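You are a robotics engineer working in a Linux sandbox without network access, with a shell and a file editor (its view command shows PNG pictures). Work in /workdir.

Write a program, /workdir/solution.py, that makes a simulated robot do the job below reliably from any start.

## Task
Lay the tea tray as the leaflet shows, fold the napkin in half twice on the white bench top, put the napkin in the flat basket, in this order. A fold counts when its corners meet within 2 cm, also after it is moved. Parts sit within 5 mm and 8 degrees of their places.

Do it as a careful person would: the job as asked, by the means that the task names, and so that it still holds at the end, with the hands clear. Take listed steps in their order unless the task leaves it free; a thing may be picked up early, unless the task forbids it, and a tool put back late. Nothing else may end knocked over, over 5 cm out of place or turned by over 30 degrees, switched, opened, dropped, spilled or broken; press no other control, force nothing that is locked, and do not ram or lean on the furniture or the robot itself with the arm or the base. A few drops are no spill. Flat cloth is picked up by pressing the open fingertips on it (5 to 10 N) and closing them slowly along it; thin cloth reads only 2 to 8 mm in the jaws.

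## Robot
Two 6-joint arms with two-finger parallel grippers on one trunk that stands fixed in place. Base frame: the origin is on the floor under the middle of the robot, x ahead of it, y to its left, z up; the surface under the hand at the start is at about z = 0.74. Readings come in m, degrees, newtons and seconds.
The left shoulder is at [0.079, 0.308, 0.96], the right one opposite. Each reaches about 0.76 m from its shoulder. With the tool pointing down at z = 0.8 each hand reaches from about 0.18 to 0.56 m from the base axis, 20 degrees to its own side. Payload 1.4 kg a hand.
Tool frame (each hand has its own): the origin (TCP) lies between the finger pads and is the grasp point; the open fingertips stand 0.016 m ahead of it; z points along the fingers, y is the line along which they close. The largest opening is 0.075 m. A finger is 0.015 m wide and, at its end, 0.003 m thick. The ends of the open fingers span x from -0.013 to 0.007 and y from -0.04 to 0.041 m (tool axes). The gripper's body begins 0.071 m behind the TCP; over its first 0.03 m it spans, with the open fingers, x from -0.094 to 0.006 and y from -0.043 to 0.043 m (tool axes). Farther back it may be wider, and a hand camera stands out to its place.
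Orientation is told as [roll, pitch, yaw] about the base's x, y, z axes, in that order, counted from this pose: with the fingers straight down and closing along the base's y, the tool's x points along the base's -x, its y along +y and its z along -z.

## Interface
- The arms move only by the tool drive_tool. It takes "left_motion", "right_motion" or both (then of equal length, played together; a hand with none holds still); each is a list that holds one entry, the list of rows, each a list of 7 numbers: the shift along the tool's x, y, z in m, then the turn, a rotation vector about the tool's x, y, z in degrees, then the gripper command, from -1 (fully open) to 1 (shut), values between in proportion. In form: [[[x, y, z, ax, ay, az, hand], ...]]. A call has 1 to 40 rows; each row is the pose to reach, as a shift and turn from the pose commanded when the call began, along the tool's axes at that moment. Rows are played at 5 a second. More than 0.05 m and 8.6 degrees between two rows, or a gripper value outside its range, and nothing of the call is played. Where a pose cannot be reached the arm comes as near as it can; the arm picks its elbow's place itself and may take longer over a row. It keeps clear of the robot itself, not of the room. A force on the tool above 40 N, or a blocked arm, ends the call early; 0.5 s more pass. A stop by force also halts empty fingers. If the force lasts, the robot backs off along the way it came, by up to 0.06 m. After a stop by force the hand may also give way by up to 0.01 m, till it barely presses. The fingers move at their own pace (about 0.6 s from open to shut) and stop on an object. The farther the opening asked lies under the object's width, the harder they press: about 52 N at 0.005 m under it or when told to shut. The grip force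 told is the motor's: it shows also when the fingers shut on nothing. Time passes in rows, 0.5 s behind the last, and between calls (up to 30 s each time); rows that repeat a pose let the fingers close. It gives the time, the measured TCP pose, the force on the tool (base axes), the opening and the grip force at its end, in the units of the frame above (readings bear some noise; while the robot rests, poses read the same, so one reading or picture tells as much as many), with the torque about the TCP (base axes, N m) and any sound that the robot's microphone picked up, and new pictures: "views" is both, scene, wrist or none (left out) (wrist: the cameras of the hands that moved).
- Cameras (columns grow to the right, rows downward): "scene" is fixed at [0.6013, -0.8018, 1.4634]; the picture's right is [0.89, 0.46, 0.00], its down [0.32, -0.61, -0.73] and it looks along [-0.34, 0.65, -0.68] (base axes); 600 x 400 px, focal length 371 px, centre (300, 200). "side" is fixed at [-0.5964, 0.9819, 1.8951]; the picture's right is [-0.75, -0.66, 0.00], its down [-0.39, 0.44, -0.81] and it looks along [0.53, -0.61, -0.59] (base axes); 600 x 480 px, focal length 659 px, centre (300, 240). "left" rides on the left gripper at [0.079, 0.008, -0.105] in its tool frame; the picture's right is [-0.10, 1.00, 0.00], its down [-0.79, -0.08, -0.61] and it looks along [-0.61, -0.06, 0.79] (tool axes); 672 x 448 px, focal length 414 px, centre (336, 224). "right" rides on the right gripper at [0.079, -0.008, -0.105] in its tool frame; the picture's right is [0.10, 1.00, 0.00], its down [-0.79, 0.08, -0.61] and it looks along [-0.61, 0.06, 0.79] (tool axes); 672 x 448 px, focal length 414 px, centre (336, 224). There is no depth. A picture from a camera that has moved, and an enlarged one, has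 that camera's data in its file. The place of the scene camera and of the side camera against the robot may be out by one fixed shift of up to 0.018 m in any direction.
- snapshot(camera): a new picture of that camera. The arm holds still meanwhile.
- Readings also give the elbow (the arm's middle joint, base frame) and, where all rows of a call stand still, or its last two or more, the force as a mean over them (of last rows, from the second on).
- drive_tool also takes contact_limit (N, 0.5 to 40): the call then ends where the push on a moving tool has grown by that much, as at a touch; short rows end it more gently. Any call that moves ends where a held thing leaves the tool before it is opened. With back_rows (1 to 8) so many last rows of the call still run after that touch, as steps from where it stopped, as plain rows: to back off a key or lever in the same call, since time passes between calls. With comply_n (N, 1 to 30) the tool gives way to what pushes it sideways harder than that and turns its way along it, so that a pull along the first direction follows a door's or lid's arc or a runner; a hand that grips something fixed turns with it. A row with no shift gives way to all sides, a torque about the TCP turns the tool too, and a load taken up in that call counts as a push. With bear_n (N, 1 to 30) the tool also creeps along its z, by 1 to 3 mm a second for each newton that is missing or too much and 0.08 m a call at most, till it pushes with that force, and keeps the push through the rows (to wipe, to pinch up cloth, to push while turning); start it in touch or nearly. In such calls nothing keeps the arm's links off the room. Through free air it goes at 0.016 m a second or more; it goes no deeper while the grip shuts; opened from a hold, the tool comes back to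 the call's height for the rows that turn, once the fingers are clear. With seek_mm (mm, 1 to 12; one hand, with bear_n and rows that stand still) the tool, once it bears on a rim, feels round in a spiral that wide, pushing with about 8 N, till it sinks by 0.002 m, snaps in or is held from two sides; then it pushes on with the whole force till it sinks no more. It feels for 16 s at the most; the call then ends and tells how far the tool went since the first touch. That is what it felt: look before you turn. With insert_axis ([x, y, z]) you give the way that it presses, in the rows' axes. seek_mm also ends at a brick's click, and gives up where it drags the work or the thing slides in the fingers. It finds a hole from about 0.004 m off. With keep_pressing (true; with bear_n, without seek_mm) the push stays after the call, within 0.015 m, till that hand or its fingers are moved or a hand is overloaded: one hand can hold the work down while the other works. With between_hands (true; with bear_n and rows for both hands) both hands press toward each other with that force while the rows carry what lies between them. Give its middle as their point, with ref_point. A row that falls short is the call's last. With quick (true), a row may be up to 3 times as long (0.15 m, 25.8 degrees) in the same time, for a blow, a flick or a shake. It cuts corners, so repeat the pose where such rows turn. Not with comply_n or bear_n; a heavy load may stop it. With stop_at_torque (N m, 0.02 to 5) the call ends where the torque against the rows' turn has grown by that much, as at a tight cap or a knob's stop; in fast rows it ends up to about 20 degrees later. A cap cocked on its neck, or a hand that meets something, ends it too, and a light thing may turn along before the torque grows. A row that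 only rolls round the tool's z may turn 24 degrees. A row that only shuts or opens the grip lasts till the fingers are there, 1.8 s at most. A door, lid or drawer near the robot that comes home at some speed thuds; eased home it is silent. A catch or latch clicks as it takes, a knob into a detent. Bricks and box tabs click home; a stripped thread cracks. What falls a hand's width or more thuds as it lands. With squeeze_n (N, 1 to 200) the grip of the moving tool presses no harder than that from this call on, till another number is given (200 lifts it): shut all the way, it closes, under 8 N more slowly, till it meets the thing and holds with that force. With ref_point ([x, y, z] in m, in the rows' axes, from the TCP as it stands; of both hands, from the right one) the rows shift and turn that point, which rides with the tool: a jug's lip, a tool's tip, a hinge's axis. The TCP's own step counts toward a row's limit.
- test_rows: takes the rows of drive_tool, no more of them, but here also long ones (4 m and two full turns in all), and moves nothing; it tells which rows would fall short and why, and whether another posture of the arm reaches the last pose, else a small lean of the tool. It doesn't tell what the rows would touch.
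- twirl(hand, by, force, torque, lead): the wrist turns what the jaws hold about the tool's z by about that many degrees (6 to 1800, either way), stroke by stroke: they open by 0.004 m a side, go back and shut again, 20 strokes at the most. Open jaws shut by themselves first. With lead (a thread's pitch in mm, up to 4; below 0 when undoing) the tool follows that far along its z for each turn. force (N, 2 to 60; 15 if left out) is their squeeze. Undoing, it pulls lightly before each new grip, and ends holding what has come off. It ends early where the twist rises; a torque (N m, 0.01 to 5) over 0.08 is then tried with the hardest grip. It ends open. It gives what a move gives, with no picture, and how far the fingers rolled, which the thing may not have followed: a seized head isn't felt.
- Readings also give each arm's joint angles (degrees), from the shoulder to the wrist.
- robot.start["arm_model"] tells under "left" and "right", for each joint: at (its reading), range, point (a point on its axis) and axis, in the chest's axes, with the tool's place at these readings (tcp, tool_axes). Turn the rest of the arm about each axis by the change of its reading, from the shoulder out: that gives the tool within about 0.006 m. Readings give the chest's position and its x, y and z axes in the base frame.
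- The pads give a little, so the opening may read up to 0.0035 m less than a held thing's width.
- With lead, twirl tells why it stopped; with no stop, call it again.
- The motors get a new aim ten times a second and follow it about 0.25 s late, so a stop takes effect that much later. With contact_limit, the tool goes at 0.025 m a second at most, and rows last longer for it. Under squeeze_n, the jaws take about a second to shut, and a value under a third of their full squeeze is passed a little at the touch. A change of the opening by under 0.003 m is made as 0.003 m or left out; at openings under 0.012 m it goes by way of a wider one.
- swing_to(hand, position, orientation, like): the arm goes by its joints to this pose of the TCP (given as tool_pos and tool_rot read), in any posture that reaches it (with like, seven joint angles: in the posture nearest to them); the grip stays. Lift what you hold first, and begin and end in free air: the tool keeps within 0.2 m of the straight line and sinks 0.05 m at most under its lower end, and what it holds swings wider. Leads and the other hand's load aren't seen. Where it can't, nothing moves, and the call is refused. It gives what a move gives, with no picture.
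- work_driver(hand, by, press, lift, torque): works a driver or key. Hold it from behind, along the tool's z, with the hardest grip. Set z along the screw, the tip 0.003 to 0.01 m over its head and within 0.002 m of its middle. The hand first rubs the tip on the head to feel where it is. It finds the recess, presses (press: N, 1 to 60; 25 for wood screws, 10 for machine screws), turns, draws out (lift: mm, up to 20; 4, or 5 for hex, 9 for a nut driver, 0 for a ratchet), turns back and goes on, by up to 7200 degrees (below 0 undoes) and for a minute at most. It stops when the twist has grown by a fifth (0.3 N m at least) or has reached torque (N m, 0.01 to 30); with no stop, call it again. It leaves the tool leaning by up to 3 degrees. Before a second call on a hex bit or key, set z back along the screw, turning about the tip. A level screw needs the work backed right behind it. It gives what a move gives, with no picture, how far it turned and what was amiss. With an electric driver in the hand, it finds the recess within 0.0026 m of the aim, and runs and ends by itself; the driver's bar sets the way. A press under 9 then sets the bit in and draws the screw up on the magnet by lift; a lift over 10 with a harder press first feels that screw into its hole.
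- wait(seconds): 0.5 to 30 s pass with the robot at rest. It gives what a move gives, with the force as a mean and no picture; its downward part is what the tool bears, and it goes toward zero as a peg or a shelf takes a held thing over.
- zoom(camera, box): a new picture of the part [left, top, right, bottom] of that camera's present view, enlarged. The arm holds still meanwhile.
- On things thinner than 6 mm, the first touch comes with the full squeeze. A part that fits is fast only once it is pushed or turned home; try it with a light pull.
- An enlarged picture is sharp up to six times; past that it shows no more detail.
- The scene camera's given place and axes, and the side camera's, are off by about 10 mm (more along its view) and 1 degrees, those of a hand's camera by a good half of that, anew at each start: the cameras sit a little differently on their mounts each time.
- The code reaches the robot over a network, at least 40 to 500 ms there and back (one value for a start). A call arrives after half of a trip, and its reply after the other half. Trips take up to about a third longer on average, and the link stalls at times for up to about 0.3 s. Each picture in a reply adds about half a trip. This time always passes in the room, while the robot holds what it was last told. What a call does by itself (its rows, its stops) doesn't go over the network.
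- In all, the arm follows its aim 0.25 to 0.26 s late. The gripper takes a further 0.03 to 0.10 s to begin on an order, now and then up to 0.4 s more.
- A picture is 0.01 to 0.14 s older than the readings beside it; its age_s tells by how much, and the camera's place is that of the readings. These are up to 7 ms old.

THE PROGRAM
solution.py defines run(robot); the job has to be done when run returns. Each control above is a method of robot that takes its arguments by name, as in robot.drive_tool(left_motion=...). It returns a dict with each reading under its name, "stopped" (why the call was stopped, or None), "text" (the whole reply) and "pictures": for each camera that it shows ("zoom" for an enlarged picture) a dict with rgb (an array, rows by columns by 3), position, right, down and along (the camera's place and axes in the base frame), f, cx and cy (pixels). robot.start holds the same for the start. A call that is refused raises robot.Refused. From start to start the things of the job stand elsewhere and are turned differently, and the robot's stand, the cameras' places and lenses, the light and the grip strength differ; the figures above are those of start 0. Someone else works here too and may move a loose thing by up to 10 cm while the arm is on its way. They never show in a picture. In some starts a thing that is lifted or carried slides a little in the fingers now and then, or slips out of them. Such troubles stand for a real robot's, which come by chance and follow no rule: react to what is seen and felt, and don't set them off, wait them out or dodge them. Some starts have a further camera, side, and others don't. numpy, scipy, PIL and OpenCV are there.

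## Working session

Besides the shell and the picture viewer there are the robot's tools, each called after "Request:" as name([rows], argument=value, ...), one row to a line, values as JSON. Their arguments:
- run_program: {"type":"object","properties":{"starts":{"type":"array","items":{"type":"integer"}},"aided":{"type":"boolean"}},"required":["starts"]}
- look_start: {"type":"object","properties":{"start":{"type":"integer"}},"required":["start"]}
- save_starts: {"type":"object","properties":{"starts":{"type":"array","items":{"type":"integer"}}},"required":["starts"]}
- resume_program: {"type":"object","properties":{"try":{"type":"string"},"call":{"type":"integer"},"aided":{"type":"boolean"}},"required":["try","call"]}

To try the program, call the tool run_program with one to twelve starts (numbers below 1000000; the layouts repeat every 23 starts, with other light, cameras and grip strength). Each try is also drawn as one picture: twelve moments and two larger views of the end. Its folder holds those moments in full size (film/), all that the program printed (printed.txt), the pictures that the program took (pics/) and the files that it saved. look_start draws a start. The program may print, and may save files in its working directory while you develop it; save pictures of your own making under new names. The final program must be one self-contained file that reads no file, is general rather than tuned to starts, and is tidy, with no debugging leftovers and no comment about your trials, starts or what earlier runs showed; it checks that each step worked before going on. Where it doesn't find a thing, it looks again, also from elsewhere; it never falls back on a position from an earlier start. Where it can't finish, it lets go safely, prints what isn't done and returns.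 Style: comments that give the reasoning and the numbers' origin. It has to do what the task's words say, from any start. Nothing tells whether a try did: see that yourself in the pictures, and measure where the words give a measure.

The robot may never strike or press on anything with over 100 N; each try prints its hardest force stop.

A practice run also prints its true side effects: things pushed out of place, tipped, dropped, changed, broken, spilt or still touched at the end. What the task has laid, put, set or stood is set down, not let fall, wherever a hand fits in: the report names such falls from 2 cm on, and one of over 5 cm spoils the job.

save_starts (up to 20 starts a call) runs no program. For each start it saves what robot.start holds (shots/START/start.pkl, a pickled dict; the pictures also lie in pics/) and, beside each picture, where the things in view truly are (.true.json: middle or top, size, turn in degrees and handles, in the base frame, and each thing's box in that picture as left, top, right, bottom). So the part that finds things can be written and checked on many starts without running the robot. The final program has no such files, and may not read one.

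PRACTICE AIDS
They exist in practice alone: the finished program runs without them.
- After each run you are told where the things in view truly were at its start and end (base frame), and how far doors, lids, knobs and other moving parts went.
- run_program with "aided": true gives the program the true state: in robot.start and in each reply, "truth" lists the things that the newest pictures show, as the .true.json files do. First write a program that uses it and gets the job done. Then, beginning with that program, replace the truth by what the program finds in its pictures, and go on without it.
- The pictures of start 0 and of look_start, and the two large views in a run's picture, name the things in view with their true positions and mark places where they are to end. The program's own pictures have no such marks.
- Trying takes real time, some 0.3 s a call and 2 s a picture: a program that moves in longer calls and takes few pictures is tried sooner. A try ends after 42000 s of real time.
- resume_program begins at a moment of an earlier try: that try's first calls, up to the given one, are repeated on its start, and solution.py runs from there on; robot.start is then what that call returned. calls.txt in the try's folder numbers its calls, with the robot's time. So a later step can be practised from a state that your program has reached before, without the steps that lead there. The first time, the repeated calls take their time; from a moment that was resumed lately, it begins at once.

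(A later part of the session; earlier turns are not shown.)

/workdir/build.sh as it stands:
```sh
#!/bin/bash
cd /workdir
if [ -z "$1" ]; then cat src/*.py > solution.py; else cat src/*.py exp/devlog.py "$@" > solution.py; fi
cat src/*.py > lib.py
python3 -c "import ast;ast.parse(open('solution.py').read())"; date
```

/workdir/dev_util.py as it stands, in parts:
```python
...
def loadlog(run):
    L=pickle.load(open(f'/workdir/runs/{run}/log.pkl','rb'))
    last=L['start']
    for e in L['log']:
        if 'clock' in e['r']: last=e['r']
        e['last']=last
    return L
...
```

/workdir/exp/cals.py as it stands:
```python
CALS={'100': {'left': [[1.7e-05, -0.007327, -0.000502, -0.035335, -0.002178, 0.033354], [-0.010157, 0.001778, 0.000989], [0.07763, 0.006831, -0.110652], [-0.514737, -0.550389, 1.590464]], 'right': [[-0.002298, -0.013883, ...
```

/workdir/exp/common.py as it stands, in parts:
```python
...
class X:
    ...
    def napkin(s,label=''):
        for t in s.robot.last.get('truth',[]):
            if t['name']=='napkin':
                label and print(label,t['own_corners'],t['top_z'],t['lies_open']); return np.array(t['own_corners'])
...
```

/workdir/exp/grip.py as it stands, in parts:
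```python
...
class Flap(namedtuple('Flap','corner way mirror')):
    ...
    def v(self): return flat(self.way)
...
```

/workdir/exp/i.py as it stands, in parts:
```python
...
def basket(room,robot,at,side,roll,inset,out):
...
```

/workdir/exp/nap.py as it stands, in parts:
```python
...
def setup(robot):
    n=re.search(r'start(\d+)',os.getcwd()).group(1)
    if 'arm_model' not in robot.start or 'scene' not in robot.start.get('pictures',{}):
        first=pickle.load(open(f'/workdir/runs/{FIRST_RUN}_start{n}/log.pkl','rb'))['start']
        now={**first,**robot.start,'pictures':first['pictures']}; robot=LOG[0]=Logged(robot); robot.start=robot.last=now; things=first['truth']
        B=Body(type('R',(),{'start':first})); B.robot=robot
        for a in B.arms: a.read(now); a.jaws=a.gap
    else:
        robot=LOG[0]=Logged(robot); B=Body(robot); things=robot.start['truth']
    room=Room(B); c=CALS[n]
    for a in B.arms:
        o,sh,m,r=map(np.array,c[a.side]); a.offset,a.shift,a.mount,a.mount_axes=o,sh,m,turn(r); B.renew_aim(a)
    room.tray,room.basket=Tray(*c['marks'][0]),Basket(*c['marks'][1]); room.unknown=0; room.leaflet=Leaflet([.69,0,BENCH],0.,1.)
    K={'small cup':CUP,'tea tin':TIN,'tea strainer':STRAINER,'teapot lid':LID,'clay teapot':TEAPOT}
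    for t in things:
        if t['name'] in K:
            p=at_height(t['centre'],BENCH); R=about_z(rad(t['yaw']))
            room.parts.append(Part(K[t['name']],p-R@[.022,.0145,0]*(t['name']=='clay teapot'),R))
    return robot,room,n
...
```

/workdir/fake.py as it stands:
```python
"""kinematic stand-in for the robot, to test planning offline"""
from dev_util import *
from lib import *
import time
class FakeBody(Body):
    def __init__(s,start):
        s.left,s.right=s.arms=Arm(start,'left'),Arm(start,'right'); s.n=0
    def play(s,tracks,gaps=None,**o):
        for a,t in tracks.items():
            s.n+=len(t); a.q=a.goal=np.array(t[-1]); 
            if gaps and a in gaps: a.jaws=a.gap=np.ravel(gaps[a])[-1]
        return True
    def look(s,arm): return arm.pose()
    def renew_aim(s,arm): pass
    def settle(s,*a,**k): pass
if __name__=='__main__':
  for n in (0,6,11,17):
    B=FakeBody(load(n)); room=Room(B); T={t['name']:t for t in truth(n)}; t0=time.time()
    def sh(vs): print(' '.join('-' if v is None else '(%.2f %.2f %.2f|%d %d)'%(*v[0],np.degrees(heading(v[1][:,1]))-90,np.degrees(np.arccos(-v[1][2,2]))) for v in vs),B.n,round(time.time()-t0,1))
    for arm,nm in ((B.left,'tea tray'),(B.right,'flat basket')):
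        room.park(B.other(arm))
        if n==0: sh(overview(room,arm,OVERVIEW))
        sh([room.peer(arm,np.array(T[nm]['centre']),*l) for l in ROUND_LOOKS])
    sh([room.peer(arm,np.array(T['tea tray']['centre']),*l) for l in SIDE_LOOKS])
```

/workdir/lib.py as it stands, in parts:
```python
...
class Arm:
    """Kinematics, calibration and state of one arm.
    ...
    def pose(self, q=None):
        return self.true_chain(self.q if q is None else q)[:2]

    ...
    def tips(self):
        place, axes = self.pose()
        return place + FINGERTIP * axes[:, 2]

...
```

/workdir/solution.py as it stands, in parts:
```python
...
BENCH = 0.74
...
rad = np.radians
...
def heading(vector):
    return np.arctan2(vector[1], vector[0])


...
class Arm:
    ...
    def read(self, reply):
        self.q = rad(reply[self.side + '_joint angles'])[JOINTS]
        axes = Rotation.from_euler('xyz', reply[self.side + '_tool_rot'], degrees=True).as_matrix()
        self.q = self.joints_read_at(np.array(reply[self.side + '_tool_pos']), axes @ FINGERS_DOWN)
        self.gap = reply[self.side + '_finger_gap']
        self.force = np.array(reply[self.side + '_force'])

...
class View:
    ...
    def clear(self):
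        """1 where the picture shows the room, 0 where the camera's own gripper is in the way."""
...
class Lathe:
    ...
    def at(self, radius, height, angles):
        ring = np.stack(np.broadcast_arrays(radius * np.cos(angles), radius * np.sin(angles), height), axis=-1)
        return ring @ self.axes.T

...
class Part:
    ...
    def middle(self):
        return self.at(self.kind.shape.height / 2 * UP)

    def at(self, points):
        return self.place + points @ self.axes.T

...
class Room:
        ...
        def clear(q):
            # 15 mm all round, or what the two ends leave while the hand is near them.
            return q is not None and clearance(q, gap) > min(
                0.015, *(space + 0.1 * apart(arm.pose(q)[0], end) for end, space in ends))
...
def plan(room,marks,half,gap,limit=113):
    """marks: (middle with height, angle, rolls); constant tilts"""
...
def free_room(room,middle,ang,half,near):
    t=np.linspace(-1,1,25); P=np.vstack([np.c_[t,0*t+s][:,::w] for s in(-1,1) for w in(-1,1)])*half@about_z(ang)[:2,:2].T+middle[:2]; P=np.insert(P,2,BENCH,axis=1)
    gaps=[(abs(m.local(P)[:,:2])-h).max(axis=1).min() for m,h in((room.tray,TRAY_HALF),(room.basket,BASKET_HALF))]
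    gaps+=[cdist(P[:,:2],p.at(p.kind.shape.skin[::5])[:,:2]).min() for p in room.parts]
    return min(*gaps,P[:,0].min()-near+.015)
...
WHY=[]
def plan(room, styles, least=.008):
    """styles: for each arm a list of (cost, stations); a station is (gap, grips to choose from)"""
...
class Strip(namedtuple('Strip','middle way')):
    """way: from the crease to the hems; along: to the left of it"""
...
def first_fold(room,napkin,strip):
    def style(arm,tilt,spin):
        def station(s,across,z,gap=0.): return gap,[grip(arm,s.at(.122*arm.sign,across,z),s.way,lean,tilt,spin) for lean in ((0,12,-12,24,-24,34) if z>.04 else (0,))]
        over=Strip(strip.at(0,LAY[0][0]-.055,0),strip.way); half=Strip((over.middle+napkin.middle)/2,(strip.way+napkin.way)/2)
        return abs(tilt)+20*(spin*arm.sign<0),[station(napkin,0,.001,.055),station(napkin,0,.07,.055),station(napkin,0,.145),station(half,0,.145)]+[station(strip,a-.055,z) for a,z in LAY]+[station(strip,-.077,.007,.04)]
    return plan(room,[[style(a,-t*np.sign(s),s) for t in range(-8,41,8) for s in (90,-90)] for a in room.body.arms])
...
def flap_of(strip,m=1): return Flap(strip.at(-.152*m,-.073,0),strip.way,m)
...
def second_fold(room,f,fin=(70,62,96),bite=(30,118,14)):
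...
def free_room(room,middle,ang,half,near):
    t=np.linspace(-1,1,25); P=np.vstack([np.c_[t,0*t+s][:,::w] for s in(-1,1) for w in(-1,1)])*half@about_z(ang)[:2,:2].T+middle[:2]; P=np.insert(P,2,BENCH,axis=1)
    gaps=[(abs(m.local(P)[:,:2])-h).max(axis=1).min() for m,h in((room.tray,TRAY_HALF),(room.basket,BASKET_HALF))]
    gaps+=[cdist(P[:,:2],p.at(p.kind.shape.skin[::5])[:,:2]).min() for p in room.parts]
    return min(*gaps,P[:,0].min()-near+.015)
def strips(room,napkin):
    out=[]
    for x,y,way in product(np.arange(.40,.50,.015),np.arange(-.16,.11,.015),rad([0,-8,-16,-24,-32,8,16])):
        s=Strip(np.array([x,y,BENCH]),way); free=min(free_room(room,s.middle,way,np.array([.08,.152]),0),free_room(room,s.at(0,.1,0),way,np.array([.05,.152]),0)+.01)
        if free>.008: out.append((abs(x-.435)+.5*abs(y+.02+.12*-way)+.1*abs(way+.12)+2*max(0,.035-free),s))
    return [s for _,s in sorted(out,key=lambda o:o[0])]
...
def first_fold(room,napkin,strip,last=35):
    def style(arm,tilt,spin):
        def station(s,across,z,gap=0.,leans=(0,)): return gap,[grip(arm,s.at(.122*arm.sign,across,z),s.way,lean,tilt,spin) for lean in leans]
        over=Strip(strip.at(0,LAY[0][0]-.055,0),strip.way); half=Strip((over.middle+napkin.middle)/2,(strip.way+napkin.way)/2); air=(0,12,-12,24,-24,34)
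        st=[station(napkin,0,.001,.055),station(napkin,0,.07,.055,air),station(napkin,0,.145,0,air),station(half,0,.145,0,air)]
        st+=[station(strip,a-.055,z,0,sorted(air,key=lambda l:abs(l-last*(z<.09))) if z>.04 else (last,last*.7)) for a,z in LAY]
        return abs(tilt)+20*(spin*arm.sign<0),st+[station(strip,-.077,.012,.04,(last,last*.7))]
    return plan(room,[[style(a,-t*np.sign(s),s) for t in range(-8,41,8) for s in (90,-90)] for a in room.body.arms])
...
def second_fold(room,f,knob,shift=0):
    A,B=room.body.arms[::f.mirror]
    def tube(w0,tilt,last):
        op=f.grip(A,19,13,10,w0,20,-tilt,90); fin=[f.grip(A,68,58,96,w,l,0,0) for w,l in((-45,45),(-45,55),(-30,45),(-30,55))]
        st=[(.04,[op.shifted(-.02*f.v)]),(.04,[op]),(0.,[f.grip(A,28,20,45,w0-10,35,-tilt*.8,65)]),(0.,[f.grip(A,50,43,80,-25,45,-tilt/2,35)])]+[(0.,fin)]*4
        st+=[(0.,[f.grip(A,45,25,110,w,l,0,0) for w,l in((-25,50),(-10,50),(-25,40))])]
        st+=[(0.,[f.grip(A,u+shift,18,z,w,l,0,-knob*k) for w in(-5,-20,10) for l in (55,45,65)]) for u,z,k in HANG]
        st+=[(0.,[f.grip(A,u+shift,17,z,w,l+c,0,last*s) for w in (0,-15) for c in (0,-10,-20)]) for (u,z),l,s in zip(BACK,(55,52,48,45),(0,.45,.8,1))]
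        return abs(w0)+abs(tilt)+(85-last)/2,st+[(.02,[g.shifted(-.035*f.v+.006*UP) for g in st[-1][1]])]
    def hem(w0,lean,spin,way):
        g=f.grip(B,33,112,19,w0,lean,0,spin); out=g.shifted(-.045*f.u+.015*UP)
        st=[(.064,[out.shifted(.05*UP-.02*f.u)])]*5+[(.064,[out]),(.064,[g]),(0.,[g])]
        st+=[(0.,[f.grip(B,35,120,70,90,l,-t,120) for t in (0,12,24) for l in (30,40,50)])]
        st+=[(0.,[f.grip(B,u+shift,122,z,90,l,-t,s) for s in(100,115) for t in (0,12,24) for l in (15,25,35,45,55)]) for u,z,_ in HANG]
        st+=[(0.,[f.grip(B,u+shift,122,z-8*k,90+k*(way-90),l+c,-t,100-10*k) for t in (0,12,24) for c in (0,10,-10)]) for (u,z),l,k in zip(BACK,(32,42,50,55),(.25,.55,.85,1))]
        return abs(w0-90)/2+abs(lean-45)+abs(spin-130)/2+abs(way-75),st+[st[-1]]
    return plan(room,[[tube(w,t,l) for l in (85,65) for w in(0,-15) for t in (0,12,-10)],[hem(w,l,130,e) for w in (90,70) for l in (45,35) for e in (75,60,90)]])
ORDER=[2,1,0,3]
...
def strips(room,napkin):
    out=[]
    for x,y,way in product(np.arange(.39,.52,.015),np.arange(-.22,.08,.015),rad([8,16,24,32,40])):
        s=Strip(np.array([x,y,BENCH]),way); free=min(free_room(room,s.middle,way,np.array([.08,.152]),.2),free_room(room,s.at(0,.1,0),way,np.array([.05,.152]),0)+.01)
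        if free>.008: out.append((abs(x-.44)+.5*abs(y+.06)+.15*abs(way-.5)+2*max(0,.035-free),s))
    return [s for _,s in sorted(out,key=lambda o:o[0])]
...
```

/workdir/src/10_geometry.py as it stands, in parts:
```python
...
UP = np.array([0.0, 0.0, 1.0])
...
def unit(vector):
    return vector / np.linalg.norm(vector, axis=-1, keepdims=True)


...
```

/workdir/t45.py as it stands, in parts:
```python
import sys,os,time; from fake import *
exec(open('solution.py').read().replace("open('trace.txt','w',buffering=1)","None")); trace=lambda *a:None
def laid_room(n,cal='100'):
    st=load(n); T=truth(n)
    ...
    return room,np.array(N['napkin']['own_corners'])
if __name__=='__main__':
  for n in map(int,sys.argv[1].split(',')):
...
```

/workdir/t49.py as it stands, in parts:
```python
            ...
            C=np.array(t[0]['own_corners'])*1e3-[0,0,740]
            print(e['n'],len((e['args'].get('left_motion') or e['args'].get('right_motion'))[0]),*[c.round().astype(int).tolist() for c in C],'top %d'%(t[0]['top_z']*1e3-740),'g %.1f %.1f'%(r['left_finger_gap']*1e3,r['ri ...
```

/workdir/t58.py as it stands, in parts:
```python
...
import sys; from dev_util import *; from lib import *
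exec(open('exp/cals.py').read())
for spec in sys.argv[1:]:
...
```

```bash
cd /workdir && sed -n 1,30p src/70_tray.py && grep -n "RINGS" src/35_calibrate.py | head -3 && cat > t64.py <<'E'
import sys,os,time; from fake import *
src=open('solution.py').read().replace("open('trace.txt','w',buffering=1)","None").replace("for t in (0,12,-10)],","for t in TILTS],"); exec(src); trace=lambda *a:None
exec(open('t45.py').read().split('trace=lambda *a:None\n')[1].split("if __name__")[0])
TILTS=eval(sys.argv[2])
for n in map(int,sys.argv[1].split(',')):
    room,C=laid_room(n); t0=time.time(); napkin=Strip(C.mean(0),heading((C[[3,2]]-C[[0,1]]).mean(0))); WHY.clear(); S=strips(room,napkin); ok=None
    for k,strip in enumerate(S[:60]):
        two=second_fold(room,flap_of(strip,-1),40,0); st=two and first_fold(room,napkin,strip)
        if st: ok=1; break
    from collections import Counter
    print(n,'nap',napkin.middle[:2].round(2),'tray',room.tray.place[:2].round(2),'bask',room.basket.place[:2].round(2),len(S),k,ok and (strip.middle[:2].round(3).tolist(),int(np.degrees(strip.way)),int(plan.space*1e3),np.degrees(two[0][0][2:]).round().tolist(),np.degrees(two[6][1][2:]).round().tolist()),'' if ok and k<3 else Counter(WHY).most_common(4),'%ds'%(time.time()-t0),flush=True)
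E
(timeout 550 python3 t64.py 0,1,2,3,4,5,6,7,8,9,10,11 '(-10,)' > /tmp/d1 2>&1 & timeout 550 python3 t64.py 12,13,14,15,16,17,18,19,20,21,22 '(-10,)' > /tmp/d2 2>&1; wait); cat /tmp/d1 /tmp/d2
```

```text
# ---------------------------------------------------------------- laying the tray

# Where a part belongs: on a ring of the tray, or at `offset` from the foot of its `host`, the teapot.
# `turned` parts must also face the way the tray does. It waits `hover` above that and is let go at `drop`.
Seat = namedtuple('Seat', 'ring turned host offset hover drop', defaults=(0, False, None, 0, 0.028, 0.0))
Hold = namedtuple('Hold', 'cost axes')
Hop = namedtuple('Hop', 'cost arm pick_axes spot put_axes')

YAWS = rad(np.arange(0, 360, 15))
TILTS = (0, 8, 16, 24, 32, 40, 46, 52, 58, 64)
# Seen at a slant, an error in height shows as one in place; so a part is seated by a steep hand.
STEEP_TILTS = TILTS[:4]
HOVER = 0.065
CARRY_STEP = 0.028
# How far a part may sit off in the fingers (ahead, sideways, up): the jaws centre it, but it can swing between them.
IN_HAND = np.array([0.004, 0.001, 0.004, 0.02, 0.06, 0.05])


def seat_pose(room, part, seat):
    """The part as it is to stand in the end."""
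    place = seat.host.place + seat.offset if seat.host else room.tray.ring(seat.ring)
    return Part(part.kind, place, room.tray.axes if seat.turned else about_z(part.yaw))


def grip_place(part, axes):
    return part.at(part.kind.grip.height * UP) - part.kind.grip.ahead * axes[:, 2]


def open_for(part, margin=0.012):
    return min(FULL_GAP, part.kind.grip.width + 2 * margin)
12:RINGS = np.array([[-0.045, 0.035, 0.0376], [0.075, 0.050, 0.0271],
122:    misses = np.linalg.norm(points[..., None, :2] - RINGS[:, :2], axis=-1) - RINGS[:, 2]
131:        return at_height(self.place + self.axes @ [*RINGS[index, :2], 0], TRAY_FLOOR)
0 nap [ 0.38 -0.15] tray [0.31 0.22] bask [ 0.28 -0.45] 478 26 ([0.45, -0.1], 16, 31, [31.0, 20.0, -10.0, -90.0], [-74.0, 35.0, 0.0, -130.0]) [(('l', 0), 202), (('l', 5), 111), (('r', 0), 6), (('l', 4), 1)] 4s
1 nap [ 0.43 -0.05] tray [0.34 0.3 ] bask [ 0.34 -0.38] 433 37 ([0.45, -0.07], 16, 28, [16.0, 20.0, -10.0, -90.0], [-74.0, 35.0, 0.0, -130.0]) [(('l', 5), 258), (('l', 0), 138), (('r', 0), 30), (('both', 0), 1)] 5s
2 nap [0.45 0.05] tray [0.37 0.39] bask [ 0.35 -0.28] 294 18 ([0.45, 0.005], 24, 29, [39.0, 20.0, -10.0, -90.0], [-46.0, 35.0, 0.0, -130.0]) [(('l', 5), 186), (('r', 0), 23), (('l', 0), 15), (('both', 0), 2)] 3s
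3 nap [ 0.38 -0.05] tray [0.31 0.28] bask [ 0.35 -0.37] 414 14 ([0.435, -0.055], 16, 21, [16.0, 20.0, -10.0, -90.0], [-74.0, 35.0, 0.0, -130.0]) [(('l', 5), 84), (('l', 0), 76), (('r', 0), 12), (('both', 0), 1)] 3s
4 nap [ 0.32 -0.08] tray [0.31 0.24] bask [ 0.29 -0.39] 437 25 ([0.45, -0.085], 16, 16, [16.0, 20.0, -10.0, -90.0], [-74.0, 35.0, 0.0, -130.0]) [(('l', 0), 172), (('l', 5), 117), (('r', 0), 8), (('both', 0), 1)] 4s
5 nap [ 0.42 -0.05] tray [0.36 0.26] bask [ 0.35 -0.35] 182 59 None [(('l', 5), 372), (('l', 0), 300), (('r', 0), 24), (('r', 1), 2)] 7s
6 nap [0.36 0.1 ] tray [0.32 0.47] bask [ 0.36 -0.2 ] 86 6 ([0.45, 0.065], 24, 43, [39.0, 20.0, -10.0, -90.0], [-66.0, 35.0, 0.0, -130.0]) [(('l', 5), 15), (('r', 0), 13), (('both', 0), 5), (('r', 4), 5)] 2s
7 nap [ 0.35 -0.15] tray [0.28 0.22] bask [ 0.29 -0.42] 490 20 ([0.435, -0.085], 16, 29, [16.0, 20.0, -10.0, -90.0], [-74.0, 35.0, 0.0, -130.0]) [(('l', 0), 143), (('l', 5), 90), (('r', 0), 4), (('both', 0), 3)] 4s
8 nap [0.38 0.  ] tray [0.32 0.42] bask [ 0.3  -0.32] 616 6 ([0.435, -0.025], 24, 20, [39.0, 20.0, -10.0, -90.0], [-66.0, 35.0, 0.0, -130.0]) [(('l', 6), 18), (('r', 0), 12), (('l', 5), 12), (('l', 0), 11)] 3s
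9 nap [ 0.38 -0.15] tray [0.35 0.13] bask [ 0.31 -0.44] 174 59 None [(('l', 0), 456), (('l', 5), 186), (('r', 0), 24), (('r', 1), 4)] 8s
10 nap [0.38 0.  ] tray [0.3  0.35] bask [ 0.29 -0.31] 612 4 ([0.45, -0.055], 24, 20, [39.0, 20.0, -10.0, -90.0], [-46.0, 35.0, 0.0, -130.0]) [(('l', 5), 30), (('l', 0), 14), (('r', 0), 11), (('l', 6), 3)] 2s
11 nap [0.38 0.  ] tray [0.37 0.49] bask [ 0.28 -0.29] 602 5 ([0.45, -0.055], 24, 20, [39.0, 20.0, -10.0, -90.0], [-46.0, 35.0, 0.0, -130.0]) [(('l', 5), 12), (('l', 6), 12), (('r', 0), 11), (('l', 0), 11)] 2s
12 nap [ 0.36 -0.11] tray [0.36 0.24] bask [ 0.29 -0.39] 424 59 None [(('l', 5), 399), (('l', 0), 225), (('r', 0), 32), (('both', 0), 3)] 7s
13 nap [ 0.37 -0.01] tray [0.28 0.33] bask [ 0.29 -0.3 ] 543 13 ([0.45, -0.025], 24, 18, [39.0, 20.0, -10.0, -90.0], [-66.0, 35.0, 0.0, -130.0]) [(('l', 5), 72), (('l', 0), 53), (('r', 0), 13), (('both', 0), 5)] 3s
14 nap [ 0.36 -0.05] tray [0.33 0.25] bask [ 0.32 -0.33] 235 52 ([0.48, -0.055], 16, 17, [31.0, 20.0, -10.0, -90.0], [-74.0, 35.0, 0.0, -130.0]) [(('l', 0), 300), (('l', 5), 234), (('r', 0), 23), (('both', 0), 9)] 9s
15 nap [0.48 0.05] tray [0.35 0.37] bask [ 0.35 -0.22] 138 59 None [(('l', 5), 408), (('l', 0), 144), (('both', 0), 20), (('l', 6), 18)] 10s
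16 nap [ 0.38 -0.05] tray [0.3  0.24] bask [ 0.29 -0.36] 427 34 ([0.45, -0.07], 16, 21, [16.0, 20.0, -10.0, -90.0], [-74.0, 35.0, 0.0, -130.0]) [(('l', 0), 209), (('l', 5), 153), (('r', 0), 12), (('both', 0), 5)] 6s
17 nap [ 0.38 -0.14] tray [0.34 0.16] bask [ 0.36 -0.46] 205 28 ([0.45, -0.16], 8, 57, [23.0, 20.0, -10.0, -90.0], [-82.0, 35.0, 0.0, -130.0]) [(('l', 0), 250), (('l', 5), 102), (('r', 0), 4), (('l', 4), 3)] 5s
18 nap [ 0.41 -0.16] tray [0.35 0.15] bask [ 0.38 -0.43] 90 59 None [(('l', 0), 414), (('l', 5), 153), (('r', 0), 56), (('r', 1), 12)] 7s
19 nap [ 0.45 -0.06] tray [0.36 0.28] bask [ 0.34 -0.34] 251 59 None [(('l', 5), 417), (('l', 0), 264), (('r', 0), 18), (('both', 0), 1)] 7s
20 nap [ 0.45 -0.14] tray [0.32 0.15] bask [ 0.32 -0.44] 179 50 ([0.435, -0.16], 8, 64, [23.0, 20.0, -10.0, -90.0], [-82.0, 45.0, 0.0, -130.0]) [(('l', 0), 381), (('l', 5), 159), (('r', 0), 16), (('both', 0), 8)] 10s
21 nap [ 0.41 -0.04] tray [0.37 0.24] bask [ 0.37 -0.32] 42 36 ([0.51, -0.04], 16, 53, [31.0, 20.0, -10.0, -90.0], [-74.0, 35.0, 0.0, -130.0]) [(('l', 0), 237), (('l', 5), 144), (('r', 0), 24), (('r', 4), 7)] 6s
22 nap [ 0.41 -0.11] tray [0.31 0.2 ] bask [ 0.29 -0.4 ] 362 24 ([0.45, -0.1], 16, 31, [31.0, 20.0, -10.0, -90.0], [-74.0, 35.0, 0.0, -130.0]) [(('l', 0), 193), (('l', 5), 84), (('r', 0), 8), (('l', 11), 2)] 4s
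```

```bash
cd /workdir && cat > t65.py <<'E'
import sys,os,time; from fake import *
src=open('solution.py').read().replace("open('trace.txt','w',buffering=1)","None").replace("for t in (0,12,-10)],","for t in TILTS],"); exec(src); trace=lambda *a:None
exec(open('t45.py').read().split('trace=lambda *a:None\n')[1].split("if __name__")[0])
TILTS=(-10,)
for n in map(int,sys.argv[1].split(',')):
    room,C=laid_room(n); t0=time.time(); napkin=Strip(C.mean(0),heading((C[[3,2]]-C[[0,1]]).mean(0))); WHY.clear()
    print(n,'nap',napkin.middle[:2].round(2),'tray',room.tray.place[:2].round(2),int(np.degrees(room.tray.yaw)),'bask',room.basket.place[:2].round(2))
    ys=np.arange(.08,-.25,-.03); print('     ',*[' '.join('%3d'%round(y*100) for y in ys)+' |']*3)
    for x in (.57,.54,.51,.48,.45,.42):
        row=''
        for way in rad([0,16,32]):
            for y in ys:
                s=Strip(np.array([x,y,BENCH]),way); free=min(free_room(room,s.middle,way,np.array([.08,.152]),.2),free_room(room,s.at(0,.1,0),way,np.array([.05,.152]),0)+.01)
                if free<.008: row+='   #'; continue
                WHY.clear(); two=second_fold(room,flap_of(s,-1),40,0)
                if two: row+='  OK' if first_fold(room,napkin,s) else '  f1'
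                else: w=max(WHY,key=lambda w:(w[0]=='both',w[0]=='l',w[1])); row+='%4s'%(w[0][0]+str(w[1]))
            row+=' |'
        print(x,row,flush=True)
E
(timeout 550 python3 t65.py 5,9,12 > /tmp/d1 2>&1 & timeout 550 python3 t65.py 15,18,21 > /tmp/d2 2>&1; wait); cat /tmp/d1 /tmp/d2
```

```text
5 nap [ 0.42 -0.05] tray [0.36 0.26] -90 bask [ 0.35 -0.35]
        8   5   2  -1  -4  -7 -10 -13 -16 -19 -22 -25 |   8   5   2  -1  -4  -7 -10 -13 -16 -19 -22 -25 |   8   5   2  -1  -4  -7 -10 -13 -16 -19 -22 -25 |
0.57   r0  r0  r0  r0  r0  r0 l10 l10  l6  l5  l0  l0 |   #   #   #  r0  b0  b0 l16 l15 l14 l14 l13 l13 |   #   #   #  b0  b0  b0  b0 l16 l15 l14 l14 l14 |
0.54    #   #   #   #  r0  r0 l16   #   #   #   #   # |   #   #   #  r0  r1  b0  b0  b0 l15 l15 l14   # |   #   #   #  l5  l5  l5  l5  b0 l17 l15 l15   # |
0.51    #   #   #   #  r0  r0  b0   #   #   #   #   # |   #   #   #   #  OK  b0  b0   #   #   #   #   # |   #   #   #   #  l0  l5  l5  l5  b0   #   #   # |
0.48    #   #   #   #  r0  r1  OK   #   #   #   #   # |   #   #   #   #  l5  l5   #   #   #   #   #   # |   #   #   #   #   #  l5  l5  l5   #   #   #   # |
0.45    #   #   #   #  r0  OK   #   #   #   #   #   # |   #   #   #   #  l0  l5   #   #   #   #   #   # |   #   #   #   #   #  l5   #   #   #   #   #   # |
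0.42    #   #   #   #  r0  l5   #   #   #   #   #   # |   #   #   #   #   #  l5   #   #   #   #   #   # |   #   #   #   #   #  r0   #   #   #   #   #   # |
9 nap [ 0.38 -0.15] tray [0.35 0.13] -180 bask [ 0.31 -0.44]
        8   5   2  -1  -4  -7 -10 -13 -16 -19 -22 -25 |   8   5   2  -1  -4  -7 -10 -13 -16 -19 -22 -25 |   8   5   2  -1  -4  -7 -10 -13 -16 -19 -22 -25 |
0.57   r0  r0  r0  r0  r0  r0  r0  r0  l6  l5  l0  l0 |   #   #   #   #   #   #   #  r1 l14 l14 l13 l13 |   #   #   #   #   #   #  r0 l16 l15 l14 l14 l14 |
0.54    #   #   #   #   #   #   #  r0  r0  r0 l10  l6 |   #   #   #   #   #   #   #  r0  r1 l15 l14 l13 |   #   #   #   #   #   #   #  l5  l5 l15 l15 l14 |
0.51    #   #   #   #   #   #   #  r0  r1  r1 l13 l10 |   #   #   #   #   #   #   #  r0  r1 l16 l15 l14 |   #   #   #   #   #   #   #   #  l5  l5  l5 l15 |
0.48    #   #   #   #   #   #   #   #  r0   #   #   # |   #   #   #   #   #   #   #  l5  b0  b0 l16 l15 |   #   #   #   #   #   #   #   #  l0  l5  l5  l5 |
0.45    #   #   #   #   #   #   #   #  r0   #   #   # |   #   #   #   #   #   #   #   #  l5   #   #   # |   #   #   #   #   #   #   #   #  l5  l5  l5   # |
0.42    #   #   #   #   #   #   #   #  r0   #   #   # |   #   #   #   #   #   #   #   #  l5   #   #   # |   #   #   #   #   #   #   #   #   #  r0   #   # |
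12 nap [ 0.36 -0.11] tray [0.36 0.24] -81 bask [ 0.29 -0.39]
        8   5   2  -1  -4  -7 -10 -13 -16 -19 -22 -25 |   8   5   2  -1  -4  -7 -10 -13 -16 -19 -22 -25 |   8   5   2  -1  -4  -7 -10 -13 -16 -19 -22 -25 |
0.57    #   #   #   #  r0  r0 l10 l10  l6  l5  l0  l0 |   #   #   #  r0  r0  b0 l16 l15 l14 l14 l13 l13 |   #   #   #  b0  l5  b0  b0 l16 l15 l14 l14 l14 |
0.54    #   #   #   #  r0  r0 l16 l14 l13 l10 l10  l6 |   #   #   #   #  r1  b0  b0  b0 l15 l15 l14 l13 |   #   #   #   #  l0  l5  l5  l5 l17 l15 l15 l14 |
0.51    #   #   #   #  r0  r0  b0  b0 l15 l14 l13 l10 |   #   #   #   #  r1  l5  b0  b0  b0 l16 l15 l14 |   #   #   #   #  l0  l5  l5  l5  b0 l17 l15 l15 |
0.48    #   #   #   #  r0  r0  OK  OK  f1 l16 l14 l14 |   #   #   #   #  r0  l0  l5  b0  b0  b0 l16 l15 |   #   #   #   #   #  l5  l5  l5  b0  b0 l17  l6 |
0.45    #   #   #   #   #  r0  OK   #   #   #   #   # |   #   #   #   #   #  l5  l5  l5  b0  b0   #   # |   #   #   #   #   #  l5  l5  b0  b0  b0  l6   # |
0.42    #   #   #   #   #  r0  l5   #   #   #   #   # |   #   #   #   #   #  l5  l5   #   #   #   #   # |   #   #   #   #   #   #  r0  r0  r0   #   #   # |
15 nap [0.48 0.05] tray [0.35 0.37] -93 bask [ 0.35 -0.22]
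        8   5   2  -1  -4  -7 -10 -13 -16 -19 -22 -25 |   8   5   2  -1  -4  -7 -10 -13 -16 -19 -22 -25 |   8   5   2  -1  -4  -7 -10 -13 -16 -19 -22 -25 |
0.57   r0  r0  r0  r0  r0  r0 l10 l10  l6  l5  l0  l0 |  r0  r0  r0  b0  b0  b0 l16 l15 l14 l14  r0  r1 |  r1  b0  b0  b0  b0  b0  b0 l16 l15   #   #   # |
0.54   r0  r0  r0  r0  r0  r1 l16   #   #   #   #   # |  r0  r0  r1  f1  b0  b0  b0  b0 l15   #   #   # |  l5  b0  b0  b0  b0  b0  b0   #   #   #   #   # |
0.51   r0  r0   #   #   #   #   #   #   #   #   #   # |  r0  r0  f1  f1  OK   #   #   #   #   #   #   # |  l0  l5  l5  l5  b0   #   #   #   #   #   #   # |
0.48   r0  r0   #   #   #   #   #   #   #   #   #   # |  r0  r1   #   #   #   #   #   #   #   #   #   # |  l0  l5  l5  l5   #   #   #   #   #   #   #   # |
0.45   r0  r0   #   #   #   #   #   #   #   #   #   # |  r0   #   #   #   #   #   #   #   #   #   #   # |   #  l5   #   #   #   #   #   #   #   #   #   # |
0.42   r0  r0   #   #   #   #   #   #   #   #   #   # |   #   #   #   #   #   #   #   #   #   #   #   # |   #   #   #   #   #   #   #   #   #   #   #   # |
18 nap [ 0.41 -0.16] tray [0.35 0.15] -85 bask [ 0.38 -0.43]
        8   5   2  -1  -4  -7 -10 -13 -16 -19 -22 -25 |   8   5   2  -1  -4  -7 -10 -13 -16 -19 -22 -25 |   8   5   2  -1  -4  -7 -10 -13 -16 -19 -22 -25 |
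0.57   r0  r0  r0  r0  r0  r0  r0  r0  r0   #   #   # |   #   #   #   #   #   #  r0  r0 l14 l14 l13 l13 |   #   #   #   #   #   #  b0 l16 l15 l14 l14 l14 |
0.54    #   #   #   #   #   #   #  r0  r0   #   #   # |   #   #   #   #   #   #   #  r0 l15 l15   #   # |   #   #   #   #   #   #  l5  l5  l5 l15 l15 l14 |
0.51    #   #   #   #   #   #   #  r0  r0   #   #   # |   #   #   #   #   #   #   #  r1  b0   #   #   # |   #   #   #   #   #   #   #  l0  l5  l5   #   # |
0.48    #   #   #   #   #   #   #  r0  r0   #   #   # |   #   #   #   #   #   #   #  r1  l5   #   #   # |   #   #   #   #   #   #   #   #  l5   #   #   # |
0.45    #   #   #   #   #   #   #  r0  r0   #   #   # |   #   #   #   #   #   #   #   #   #   #   #   # |   #   #   #   #   #   #   #   #  l5   #   #   # |
0.42    #   #   #   #   #   #   #   #  r0   #   #   # |   #   #   #   #   #   #   #   #   #   #   #   # |   #   #   #   #   #   #   #   #   #   #   #   # |
21 nap [ 0.41 -0.04] tray [0.37 0.24] -90 bask [ 0.37 -0.32]
        8   5   2  -1  -4  -7 -10 -13 -16 -19 -22 -25 |   8   5   2  -1  -4  -7 -10 -13 -16 -19 -22 -25 |   8   5   2  -1  -4  -7 -10 -13 -16 -19 -22 -25 |
0.57   r0  r0  r0  r0  r0  r0 l10 l10  l6  l5  l0  l0 |   #   #   #   #  r0  b0 l16 l15 l14 l14 l13 l13 |   #   #   #  l5  b0  b0  b0 l16 l15 l14 l14   # |
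0.54    #   #   #   #   #   #   #   #   #   #   #   # |   #   #   #   #  r0  b0  b0  b0 l15   #   #   # |   #   #   #   #  l0  l5  l5  l5 l17   #   #   # |
0.51    #   #   #   #   #   #   #   #   #   #   #   # |   #   #   #   #  OK   #   #   #   #   #   #   # |   #   #   #   #   #  l5  l5  l5   #   #   #   # |
0.48    #   #   #   #   #   #   #   #   #   #   #   # |   #   #   #   #   #   #   #   #   #   #   #   # |   #   #   #   #   #  l5   #   #   #   #   #   # |
0.45    #   #   #   #   #   #   #   #   #   #   #   # |   #   #   #   #   #   #   #   #   #   #   #   # |   #   #   #   #   #   #   #   #   #   #   #   # |
0.42    #   #   #   #   #   #   #   #   #   #   #   # |   #   #   #   #   #   #   #   #   #   #   #   # |   #   #   #   #   #   #   #   #   #   #   #   # |
```

```bash
cd /workdir && cat t48.py; cat dev_util.py | head -40; python3 - <<'E'
from dev_util import *
L=loadlog('037_start100')
for e in L['log'][:16]:
    r=e['r']; print(e['n'],e['call'],{k:(len(v[0]) if 'motion' in k else v) for k,v in e['args'].items()},r.get('right_tool_pos'),r.get('right_tool_rot'),r.get('right_force'),r.get('right_wrist_torque'),r.get('right_finger_gap'),r.get('stopped'))
E
```

```text
import pickle,glob,sys,numpy as np
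for d in sorted(glob.glob('runs/02[789]_start*'))if len(sys.argv)<2 else sorted(glob.glob('runs/%s_start*'%sys.argv[1])):
    L=pickle.load(open(d+'/log.pkl','rb'))['log']; rows=[]
    for e in L:
        t=[t for t in e['r'].get('truth',[]) if t['name']=='napkin']
        if t and e['call']=='drive_tool': rows.append((e,t[0],np.array(t[0]['own_corners'])*1e3))
    k=next((i for i,(e,t,C) in enumerate(rows) if t['top_z']>.86),None)
    if k is None or k+1>=len(rows): continue
    C0=rows[0][2]
    # pinched: how far each corner has come along the napkin's own x
    ax=(C0[3]+C0[2]-C0[0]-C0[1]); ax/=np.linalg.norm(ax); P=(rows[k-1][2]-C0)@ax
    H=rows[k][2]; out=d[5:].replace('_start',' ').ljust(8)+'in L %d %d R %d %d'%(P[0],-P[3],P[1],-P[2])+' top %d'%(rows[k-1][1]['top_z']*1e3-740)
    v=H[0]+H[3]-H[1]-H[2]; v[2]=0; v/=np.linalg.norm(v); u=np.cross(v,[0,0,1])
    out+=' | hang dz %d %d  flare %d %d  lat %d %d z %d'%(H[0,2]-H[3,2],H[1,2]-H[2,2],(H[3]-H[0])@u,(H[2]-H[1])@u,(H[3]-H[0])@v,(H[2]-H[1])@v,H[:,2].min()-740)
    H=rows[k+1][2]; out+=' | laid %d %d lat %d'%((H[3]-H[0])@u,(H[2]-H[1])@u,(H[3]-H[0])@v)
    print(out)
import pickle, json, numpy as np, cv2
from PIL import Image
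def load(s): return pickle.load(open(f'/workdir/shots/{s}/start.pkl','rb'))
def truth(s):
    import glob
    out=[]
    for f in glob.glob(f'/workdir/shots/{s}/pics/*.true.json'):
        for t in json.load(open(f))['things']:
            key=(t['name'],tuple(t.get('centre',t.get('top'))))
            if key not in [k for k,_ in out]: out.append((key,t))
    return [t for _,t in out]
def sheet(ims,cols,path,labels=None):
    h=max(i.shape[0] for i in ims); w=max(i.shape[1] for i in ims)
    rows=(len(ims)+cols-1)//cols
    S=np.zeros((rows*h,cols*w,3),np.uint8)
    for k,i in enumerate(ims):
        i=np.ascontiguousarray(i).copy()
        if i.ndim==2: i=np.dstack([i]*3)
        if labels: cv2.putText(i,str(labels[k]),(4,16),0,0.55,(255,255,0),2)
        S[k//cols*h:k//cols*h+i.shape[0],k%cols*w:k%cols*w+i.shape[1]]=i
    Image.fromarray(S).save(path)
def loadlog(run):
    L=pickle.load(open(f'/workdir/runs/{run}/log.pkl','rb'))
    last=L['start']
    for e in L['log']:
        if 'clock' in e['r']: last=e['r']
        e['last']=last
    return L
def pic(e):
    c,p=next(iter(e['r']['pictures'].items()))
    return dict(p,rgb=cv2.imdecode(p['png'],1))
1 swing_to {'hand': 'left', 'position': [0.3463998815534345, 0.18710017122076156, 0.9562002436248497], 'orientation': [-0.4999066136347123, 0.1000237578438635, -0.09999252906976523], 'like': [18.640634746846725, 16.98336475542551, 0.0, 90.46854139759876, 72.48543435570501, 89.49791799728831, 18.542758140302233]} [0.2803, -0.4398, 0.9541] [-0.2, 0.4, -0.1] [-0.6, 0.1, -0.1] [-0.03, 0.0, 0.01] 0.0751 None
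2 swing_to {'hand': 'right', 'position': [0.28029956573825376, -0.43979974294629376, 0.9541003800689999], 'orientation': [-0.19998147862263344, 0.40004134642129324, -0.1000249901661443], 'like': [-27.702621406437107, 6.390592025099529, 0.0, 103.83793538243688, 70.03641996047647, 90.36326449088462, -27.6036675331126]} [0.2803, -0.4398, 0.9541] [-0.2, 0.4, -0.1] [-0.9, 0.4, 0.4] [-0.01, 0.01, 0.03] 0.0751 None
3 drive_tool {'left_motion': 16} [0.2803, -0.4398, 0.9541] [-0.2, 0.4, -0.1] [0.1, -0.1, -0.1] [-0.01, 0.0, -0.01] 0.0751 None
4 drive_tool {'right_motion': 15} [0.3763, -0.1206, 0.8128] [-1.8, -7.1, 90.2] [-5.4, -3.4, 0.0] [-0.03, 0.04, -0.05] 0.0551 None
5 drive_tool {'left_motion': 4, 'right_motion': 4} [0.3759, -0.12, 0.7742] [-1.5, -7.1, 90.9] [0.7, 0.0, 1.9] [-0.09, 0.05, -0.02] 0.0551 None
6 drive_tool {'left_motion': 1, 'right_motion': 1} [0.376, -0.1202, 0.7707] [-1.8, -7.0, 90.0] [3.1, 1.2, 0.4] [-0.01, 0.1, 0.08] 0.0551 None
7 drive_tool {'right_motion': 1} [0.3753, -0.1214, 0.7715] [-1.4, -6.9, 90.1] [-2.1, -0.9, -2.1] [0.05, -0.09, -0.05] 0.0551 None
8 drive_tool {'left_motion': 1, 'right_motion': 1} [0.3754, -0.1204, 0.7716] [-1.7, -6.7, 90.4] [-0.2, -1.2, -1.8] [0.0, -0.02, 0.02] 0.0551 None
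9 drive_tool {'left_motion': 5, 'right_motion': 5} [0.3772, -0.1181, 0.7594] [-2.4, -7.2, 90.6] [0.1, 0.1, 2.3] [-0.04, 0.1, -0.05] 0.0551 None
10 drive_tool {'left_motion': 5, 'right_motion': 5, 'squeeze_n': 200} [0.3765, -0.1183, 0.7579] [-2.3, -7.3, 90.6] [1.1, 0.2, 8.5] [-0.02, 0.28, -0.02] 0.0549 None
11 drive_tool {'left_motion': 1, 'right_motion': 1, 'squeeze_n': 30} [0.3735, -0.1184, 0.7577] [-1.7, -7.2, 90.5] [1.5, 1.9, 9.5] [-0.02, 0.19, 0.0] 0.0263 None
12 drive_tool {'left_motion': 3, 'right_motion': 3, 'squeeze_n': 200} [0.3735, -0.1184, 0.7576] [-1.8, -7.1, 90.5] [0.2, 0.1, 9.2] [-0.02, 0.1, -0.04] 0.0 None
13 drive_tool {'left_motion': 3, 'right_motion': 3, 'squeeze_n': 200} [0.3745, -0.1192, 0.7583] [-1.9, -7.0, 90.5] [-2.4, -1.9, 2.4] [0.0, 0.03, 0.0] 0.0 None
14 drive_tool {'left_motion': 4, 'right_motion': 4} [0.378, -0.1177, 0.7672] [-2.3, -7.2, 90.6] [-0.9, 0.6, -0.1] [-0.03, 0.02, 0.01] 0.0 stopped in row 4 (right hand): the held thing left the tool; the commanded pose is now the measured one
15 drive_tool {'left_motion': 1, 'right_motion': 1} [0.3775, -0.1189, 0.7712] [-2.2, -7.2, 90.5] [5.3, 2.8, -2.7] [-0.06, 0.07, 0.0] 0.0 None
16 drive_tool {'left_motion': 29, 'right_motion': 29} [0.6195, -0.0759, 0.9127] [-26.7, -4.8, 118.3] [-10.4, -3.5, -2.3] [-0.04, 0.02, -0.06] 0.0 None
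```

```bash
cd /workdir && ./build.sh >/dev/null && cat > t66.py <<'E'
from fake import *
import glob; exec(open('exp/cals.py').read())
rows=[]
for d in sorted(glob.glob('runs/03[03-7]_start*')):
    n=d.split('start')[1]
    try: L=loadlog(d[5:])
    except Exception: continue
    if 'arm_model' not in L['start']: continue
    log=[e for e in L['log'] if e['call']=='drive_tool']
    k=next((i for i,e in enumerate(log) if e['args'].get('squeeze_n')==30 and 'left_motion' in e['args'] and 'right_motion' in e['args']),None)
    if k is None: continue
    N=lambda e:np.array([t for t in e['r']['truth'] if t['name']=='napkin'][0]['own_corners'])*1e3
    try:
        C0=N(log[k-1]); ax=unit(C0[3]+C0[2]-C0[0]-C0[1]); P=(N(log[k+1])-C0)@ax
        j=next(i for i in range(k+3,len(log)) if log[i]['r']['left_finger_gap']>.012); H=N(log[min(j+1,len(log)-1)])
    except Exception as ex: continue
    v=H[0]+H[3]-H[1]-H[2]; v[2]=0; v=unit(v); u=np.cross(v,UP)
    for side,(a,b) in (('left',(0,3)),('right',(1,2))):
        arm=Arm(L['start'],side); o,sh,m,r=map(np.array,CALS[n][side]); arm.offset,arm.shift=o,sh
        def st(e):
            arm.read(e['r']); R=arm.pose()[1]; y=R[:,1]*np.sign(R[:,1]@ax)
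            return np.degrees(np.arcsin(y[2])),(arm.tips()*1e3-(C0[a]+C0[b])/2)@ax,arm.force[2],-np.array(e['r'][side+'_wrist_torque'])@np.cross(UP,ax),arm.gap*1e3,arm.tips()[2]*1e3-740,np.degrees(np.arccos(-R[2,2]))
        kk=k-1
        while 'squeeze_n' in log[kk]['args']: kk-=1
        free,p,s=st(log[kk-1]),st(log[k-1]),st(log[k+1])
        rows.append((d[5:].replace('_start',' '),side[0],free[0],p[0],s[0],p[1],s[1],p[2],s[2],p[3],s[4],P[a],-P[b],(H[b]-H[a])@u,p[6],p[5]))
for r in sorted(rows,key=lambda r:r[13]): 
    if abs(r[13]-2)>9 or r[10]<.8 or len(sys.argv)>1: print('%-8s %s roll free %4.1f press %4.1f shut %4.1f | x %4.1f %4.1f | F %4.1f %4.1f T %5.2f | gap %.1f | in %3d %3d | laid %4d | tilt %d z %.1f'%r)
A=np.array([r[2:] for r in rows]); good=(abs(A[:,11]-2)<=9)&(A[:,8]>.8); print(len(A),good.sum()); np.set_printoptions(precision=2,suppress=True,linewidth=150); print(A[good].mean(0)); print(A[good].std(0))
pickle.dump(rows,open('/tmp/f1.pkl','wb'))
E
sed -i '1i import sys' t66.py; python3 t66.py
```

```text
037 6    l roll free -0.3 press  0.1 shut -0.5 | x  4.0  1.3 | F  8.8  9.1 T -0.27 | gap 1.6 | in  26  22 | laid  -13 | tilt 0 z 0.2
036 19   r roll free -0.2 press -0.0 shut -0.5 | x -4.2 -6.7 | F  8.2  9.1 T -0.23 | gap 1.8 | in  21  26 | laid   -7 | tilt 15 z 0.8
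034 102  r roll free -0.3 press  0.1 shut -0.4 | x -3.5 -5.8 | F 10.5 11.2 T -0.33 | gap 1.8 | in  23  22 | laid   11 | tilt 8 z -0.9
037 101  r roll free -0.3 press  0.1 shut  0.0 | x -4.7 -5.3 | F 10.0 10.9 T -0.22 | gap 1.8 | in  19  22 | laid   11 | tilt 0 z -4.2
034 11   r roll free  0.2 press -0.0 shut -0.5 | x -4.4 -5.8 | F 10.8 11.1 T -0.42 | gap 1.8 | in  24  22 | laid   11 | tilt 0 z -1.5
036 104  r roll free -0.2 press  0.1 shut -0.1 | x -2.7 -4.2 | F 10.0 11.3 T -0.44 | gap 2.0 | in  19  28 | laid   11 | tilt 0 z -2.3
035 102  r roll free -0.1 press -0.1 shut -0.4 | x -2.8 -4.9 | F 10.9  9.0 T -0.27 | gap 1.8 | in  24  22 | laid   12 | tilt 16 z 0.1
037 100  l roll free -0.1 press -0.4 shut -0.4 | x  1.7  1.5 | F  8.1  8.9 T -0.18 | gap 2.0 | in  26  30 | laid   13 | tilt 0 z -0.0
034 103  l roll free  0.0 press  0.1 shut -0.5 | x  3.3 -0.4 | F 10.8 10.9 T -0.22 | gap 2.0 | in  27  22 | laid   14 | tilt 8 z 1.5
033 102  r roll free -0.6 press -0.5 shut -0.7 | x -5.3 -5.8 | F 11.4 12.0 T -0.07 | gap 1.8 | in  22  22 | laid   15 | tilt 0 z -2.3
034 103  r roll free  0.3 press -0.5 shut -0.2 | x -5.2 -4.2 | F 10.1 10.7 T -0.02 | gap 2.0 | in  19  26 | laid   21 | tilt 0 z -4.1
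035 108  r roll free -0.1 press -0.4 shut -0.6 | x -2.8 -3.9 | F  9.9 10.2 T -0.07 | gap 1.9 | in  27  20 | laid   22 | tilt 7 z 0.0
030 15   r roll free -0.1 press -0.1 shut -0.6 | x -3.5 -6.6 | F  8.7  9.7 T -0.26 | gap 1.7 | in  19  25 | laid   23 | tilt 0 z -3.6
035 2    l roll free  0.0 press  0.0 shut -0.7 | x  2.1 -0.8 | F 10.5 11.1 T -0.23 | gap 1.8 | in  61  26 | laid   24 | tilt 0 z 0.4
036 103  r roll free  0.0 press -0.2 shut  0.0 | x -3.3 -2.6 | F 10.8 11.7 T -0.25 | gap 2.0 | in  20  24 | laid   29 | tilt 16 z -2.1
033 100  l roll free -0.0 press -0.1 shut -0.6 | x  2.2  0.1 | F 10.1  9.8 T -0.23 | gap 2.0 | in  29  23 | laid   30 | tilt 7 z 1.3
030 100  l roll free  0.3 press -0.2 shut -0.4 | x  2.2  1.3 | F  8.4  8.7 T -0.22 | gap 2.0 | in  28  21 | laid   33 | tilt 7 z 1.2
036 14   r roll free -0.4 press -0.5 shut -0.2 | x -5.9 -4.8 | F  9.8  9.2 T -0.07 | gap 2.0 | in  36  43 | laid   38 | tilt 16 z 0.7
030 8    r roll free  0.2 press -0.0 shut -0.0 | x -3.5 -4.1 | F 10.2  9.6 T -0.29 | gap 1.7 | in  16  30 | laid   74 | tilt 8 z -1.0
037 100  r roll free -0.1 press  0.4 shut -0.0 | x -2.9 -6.0 | F  8.5  9.2 T -0.28 | gap 0.0 | in  18   3 | laid  217 | tilt 8 z -2.2
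037 2    l roll free -0.3 press  0.3 shut -0.8 | x  4.0 -1.0 | F  8.1  9.4 T -0.15 | gap 0.0 | in  20 -15 | laid  232 | tilt 0 z 0.8
132 111
[-0.04 -0.08 -0.35 -0.72 -2.01  9.83 10.07 -0.25  1.96 24.49 24.71  2.39  6.73  0.27]
[0.18 0.22 0.29 3.39 3.26 0.87 1.08 0.09 0.35 4.27 2.31 4.35 6.71 2.13]
```

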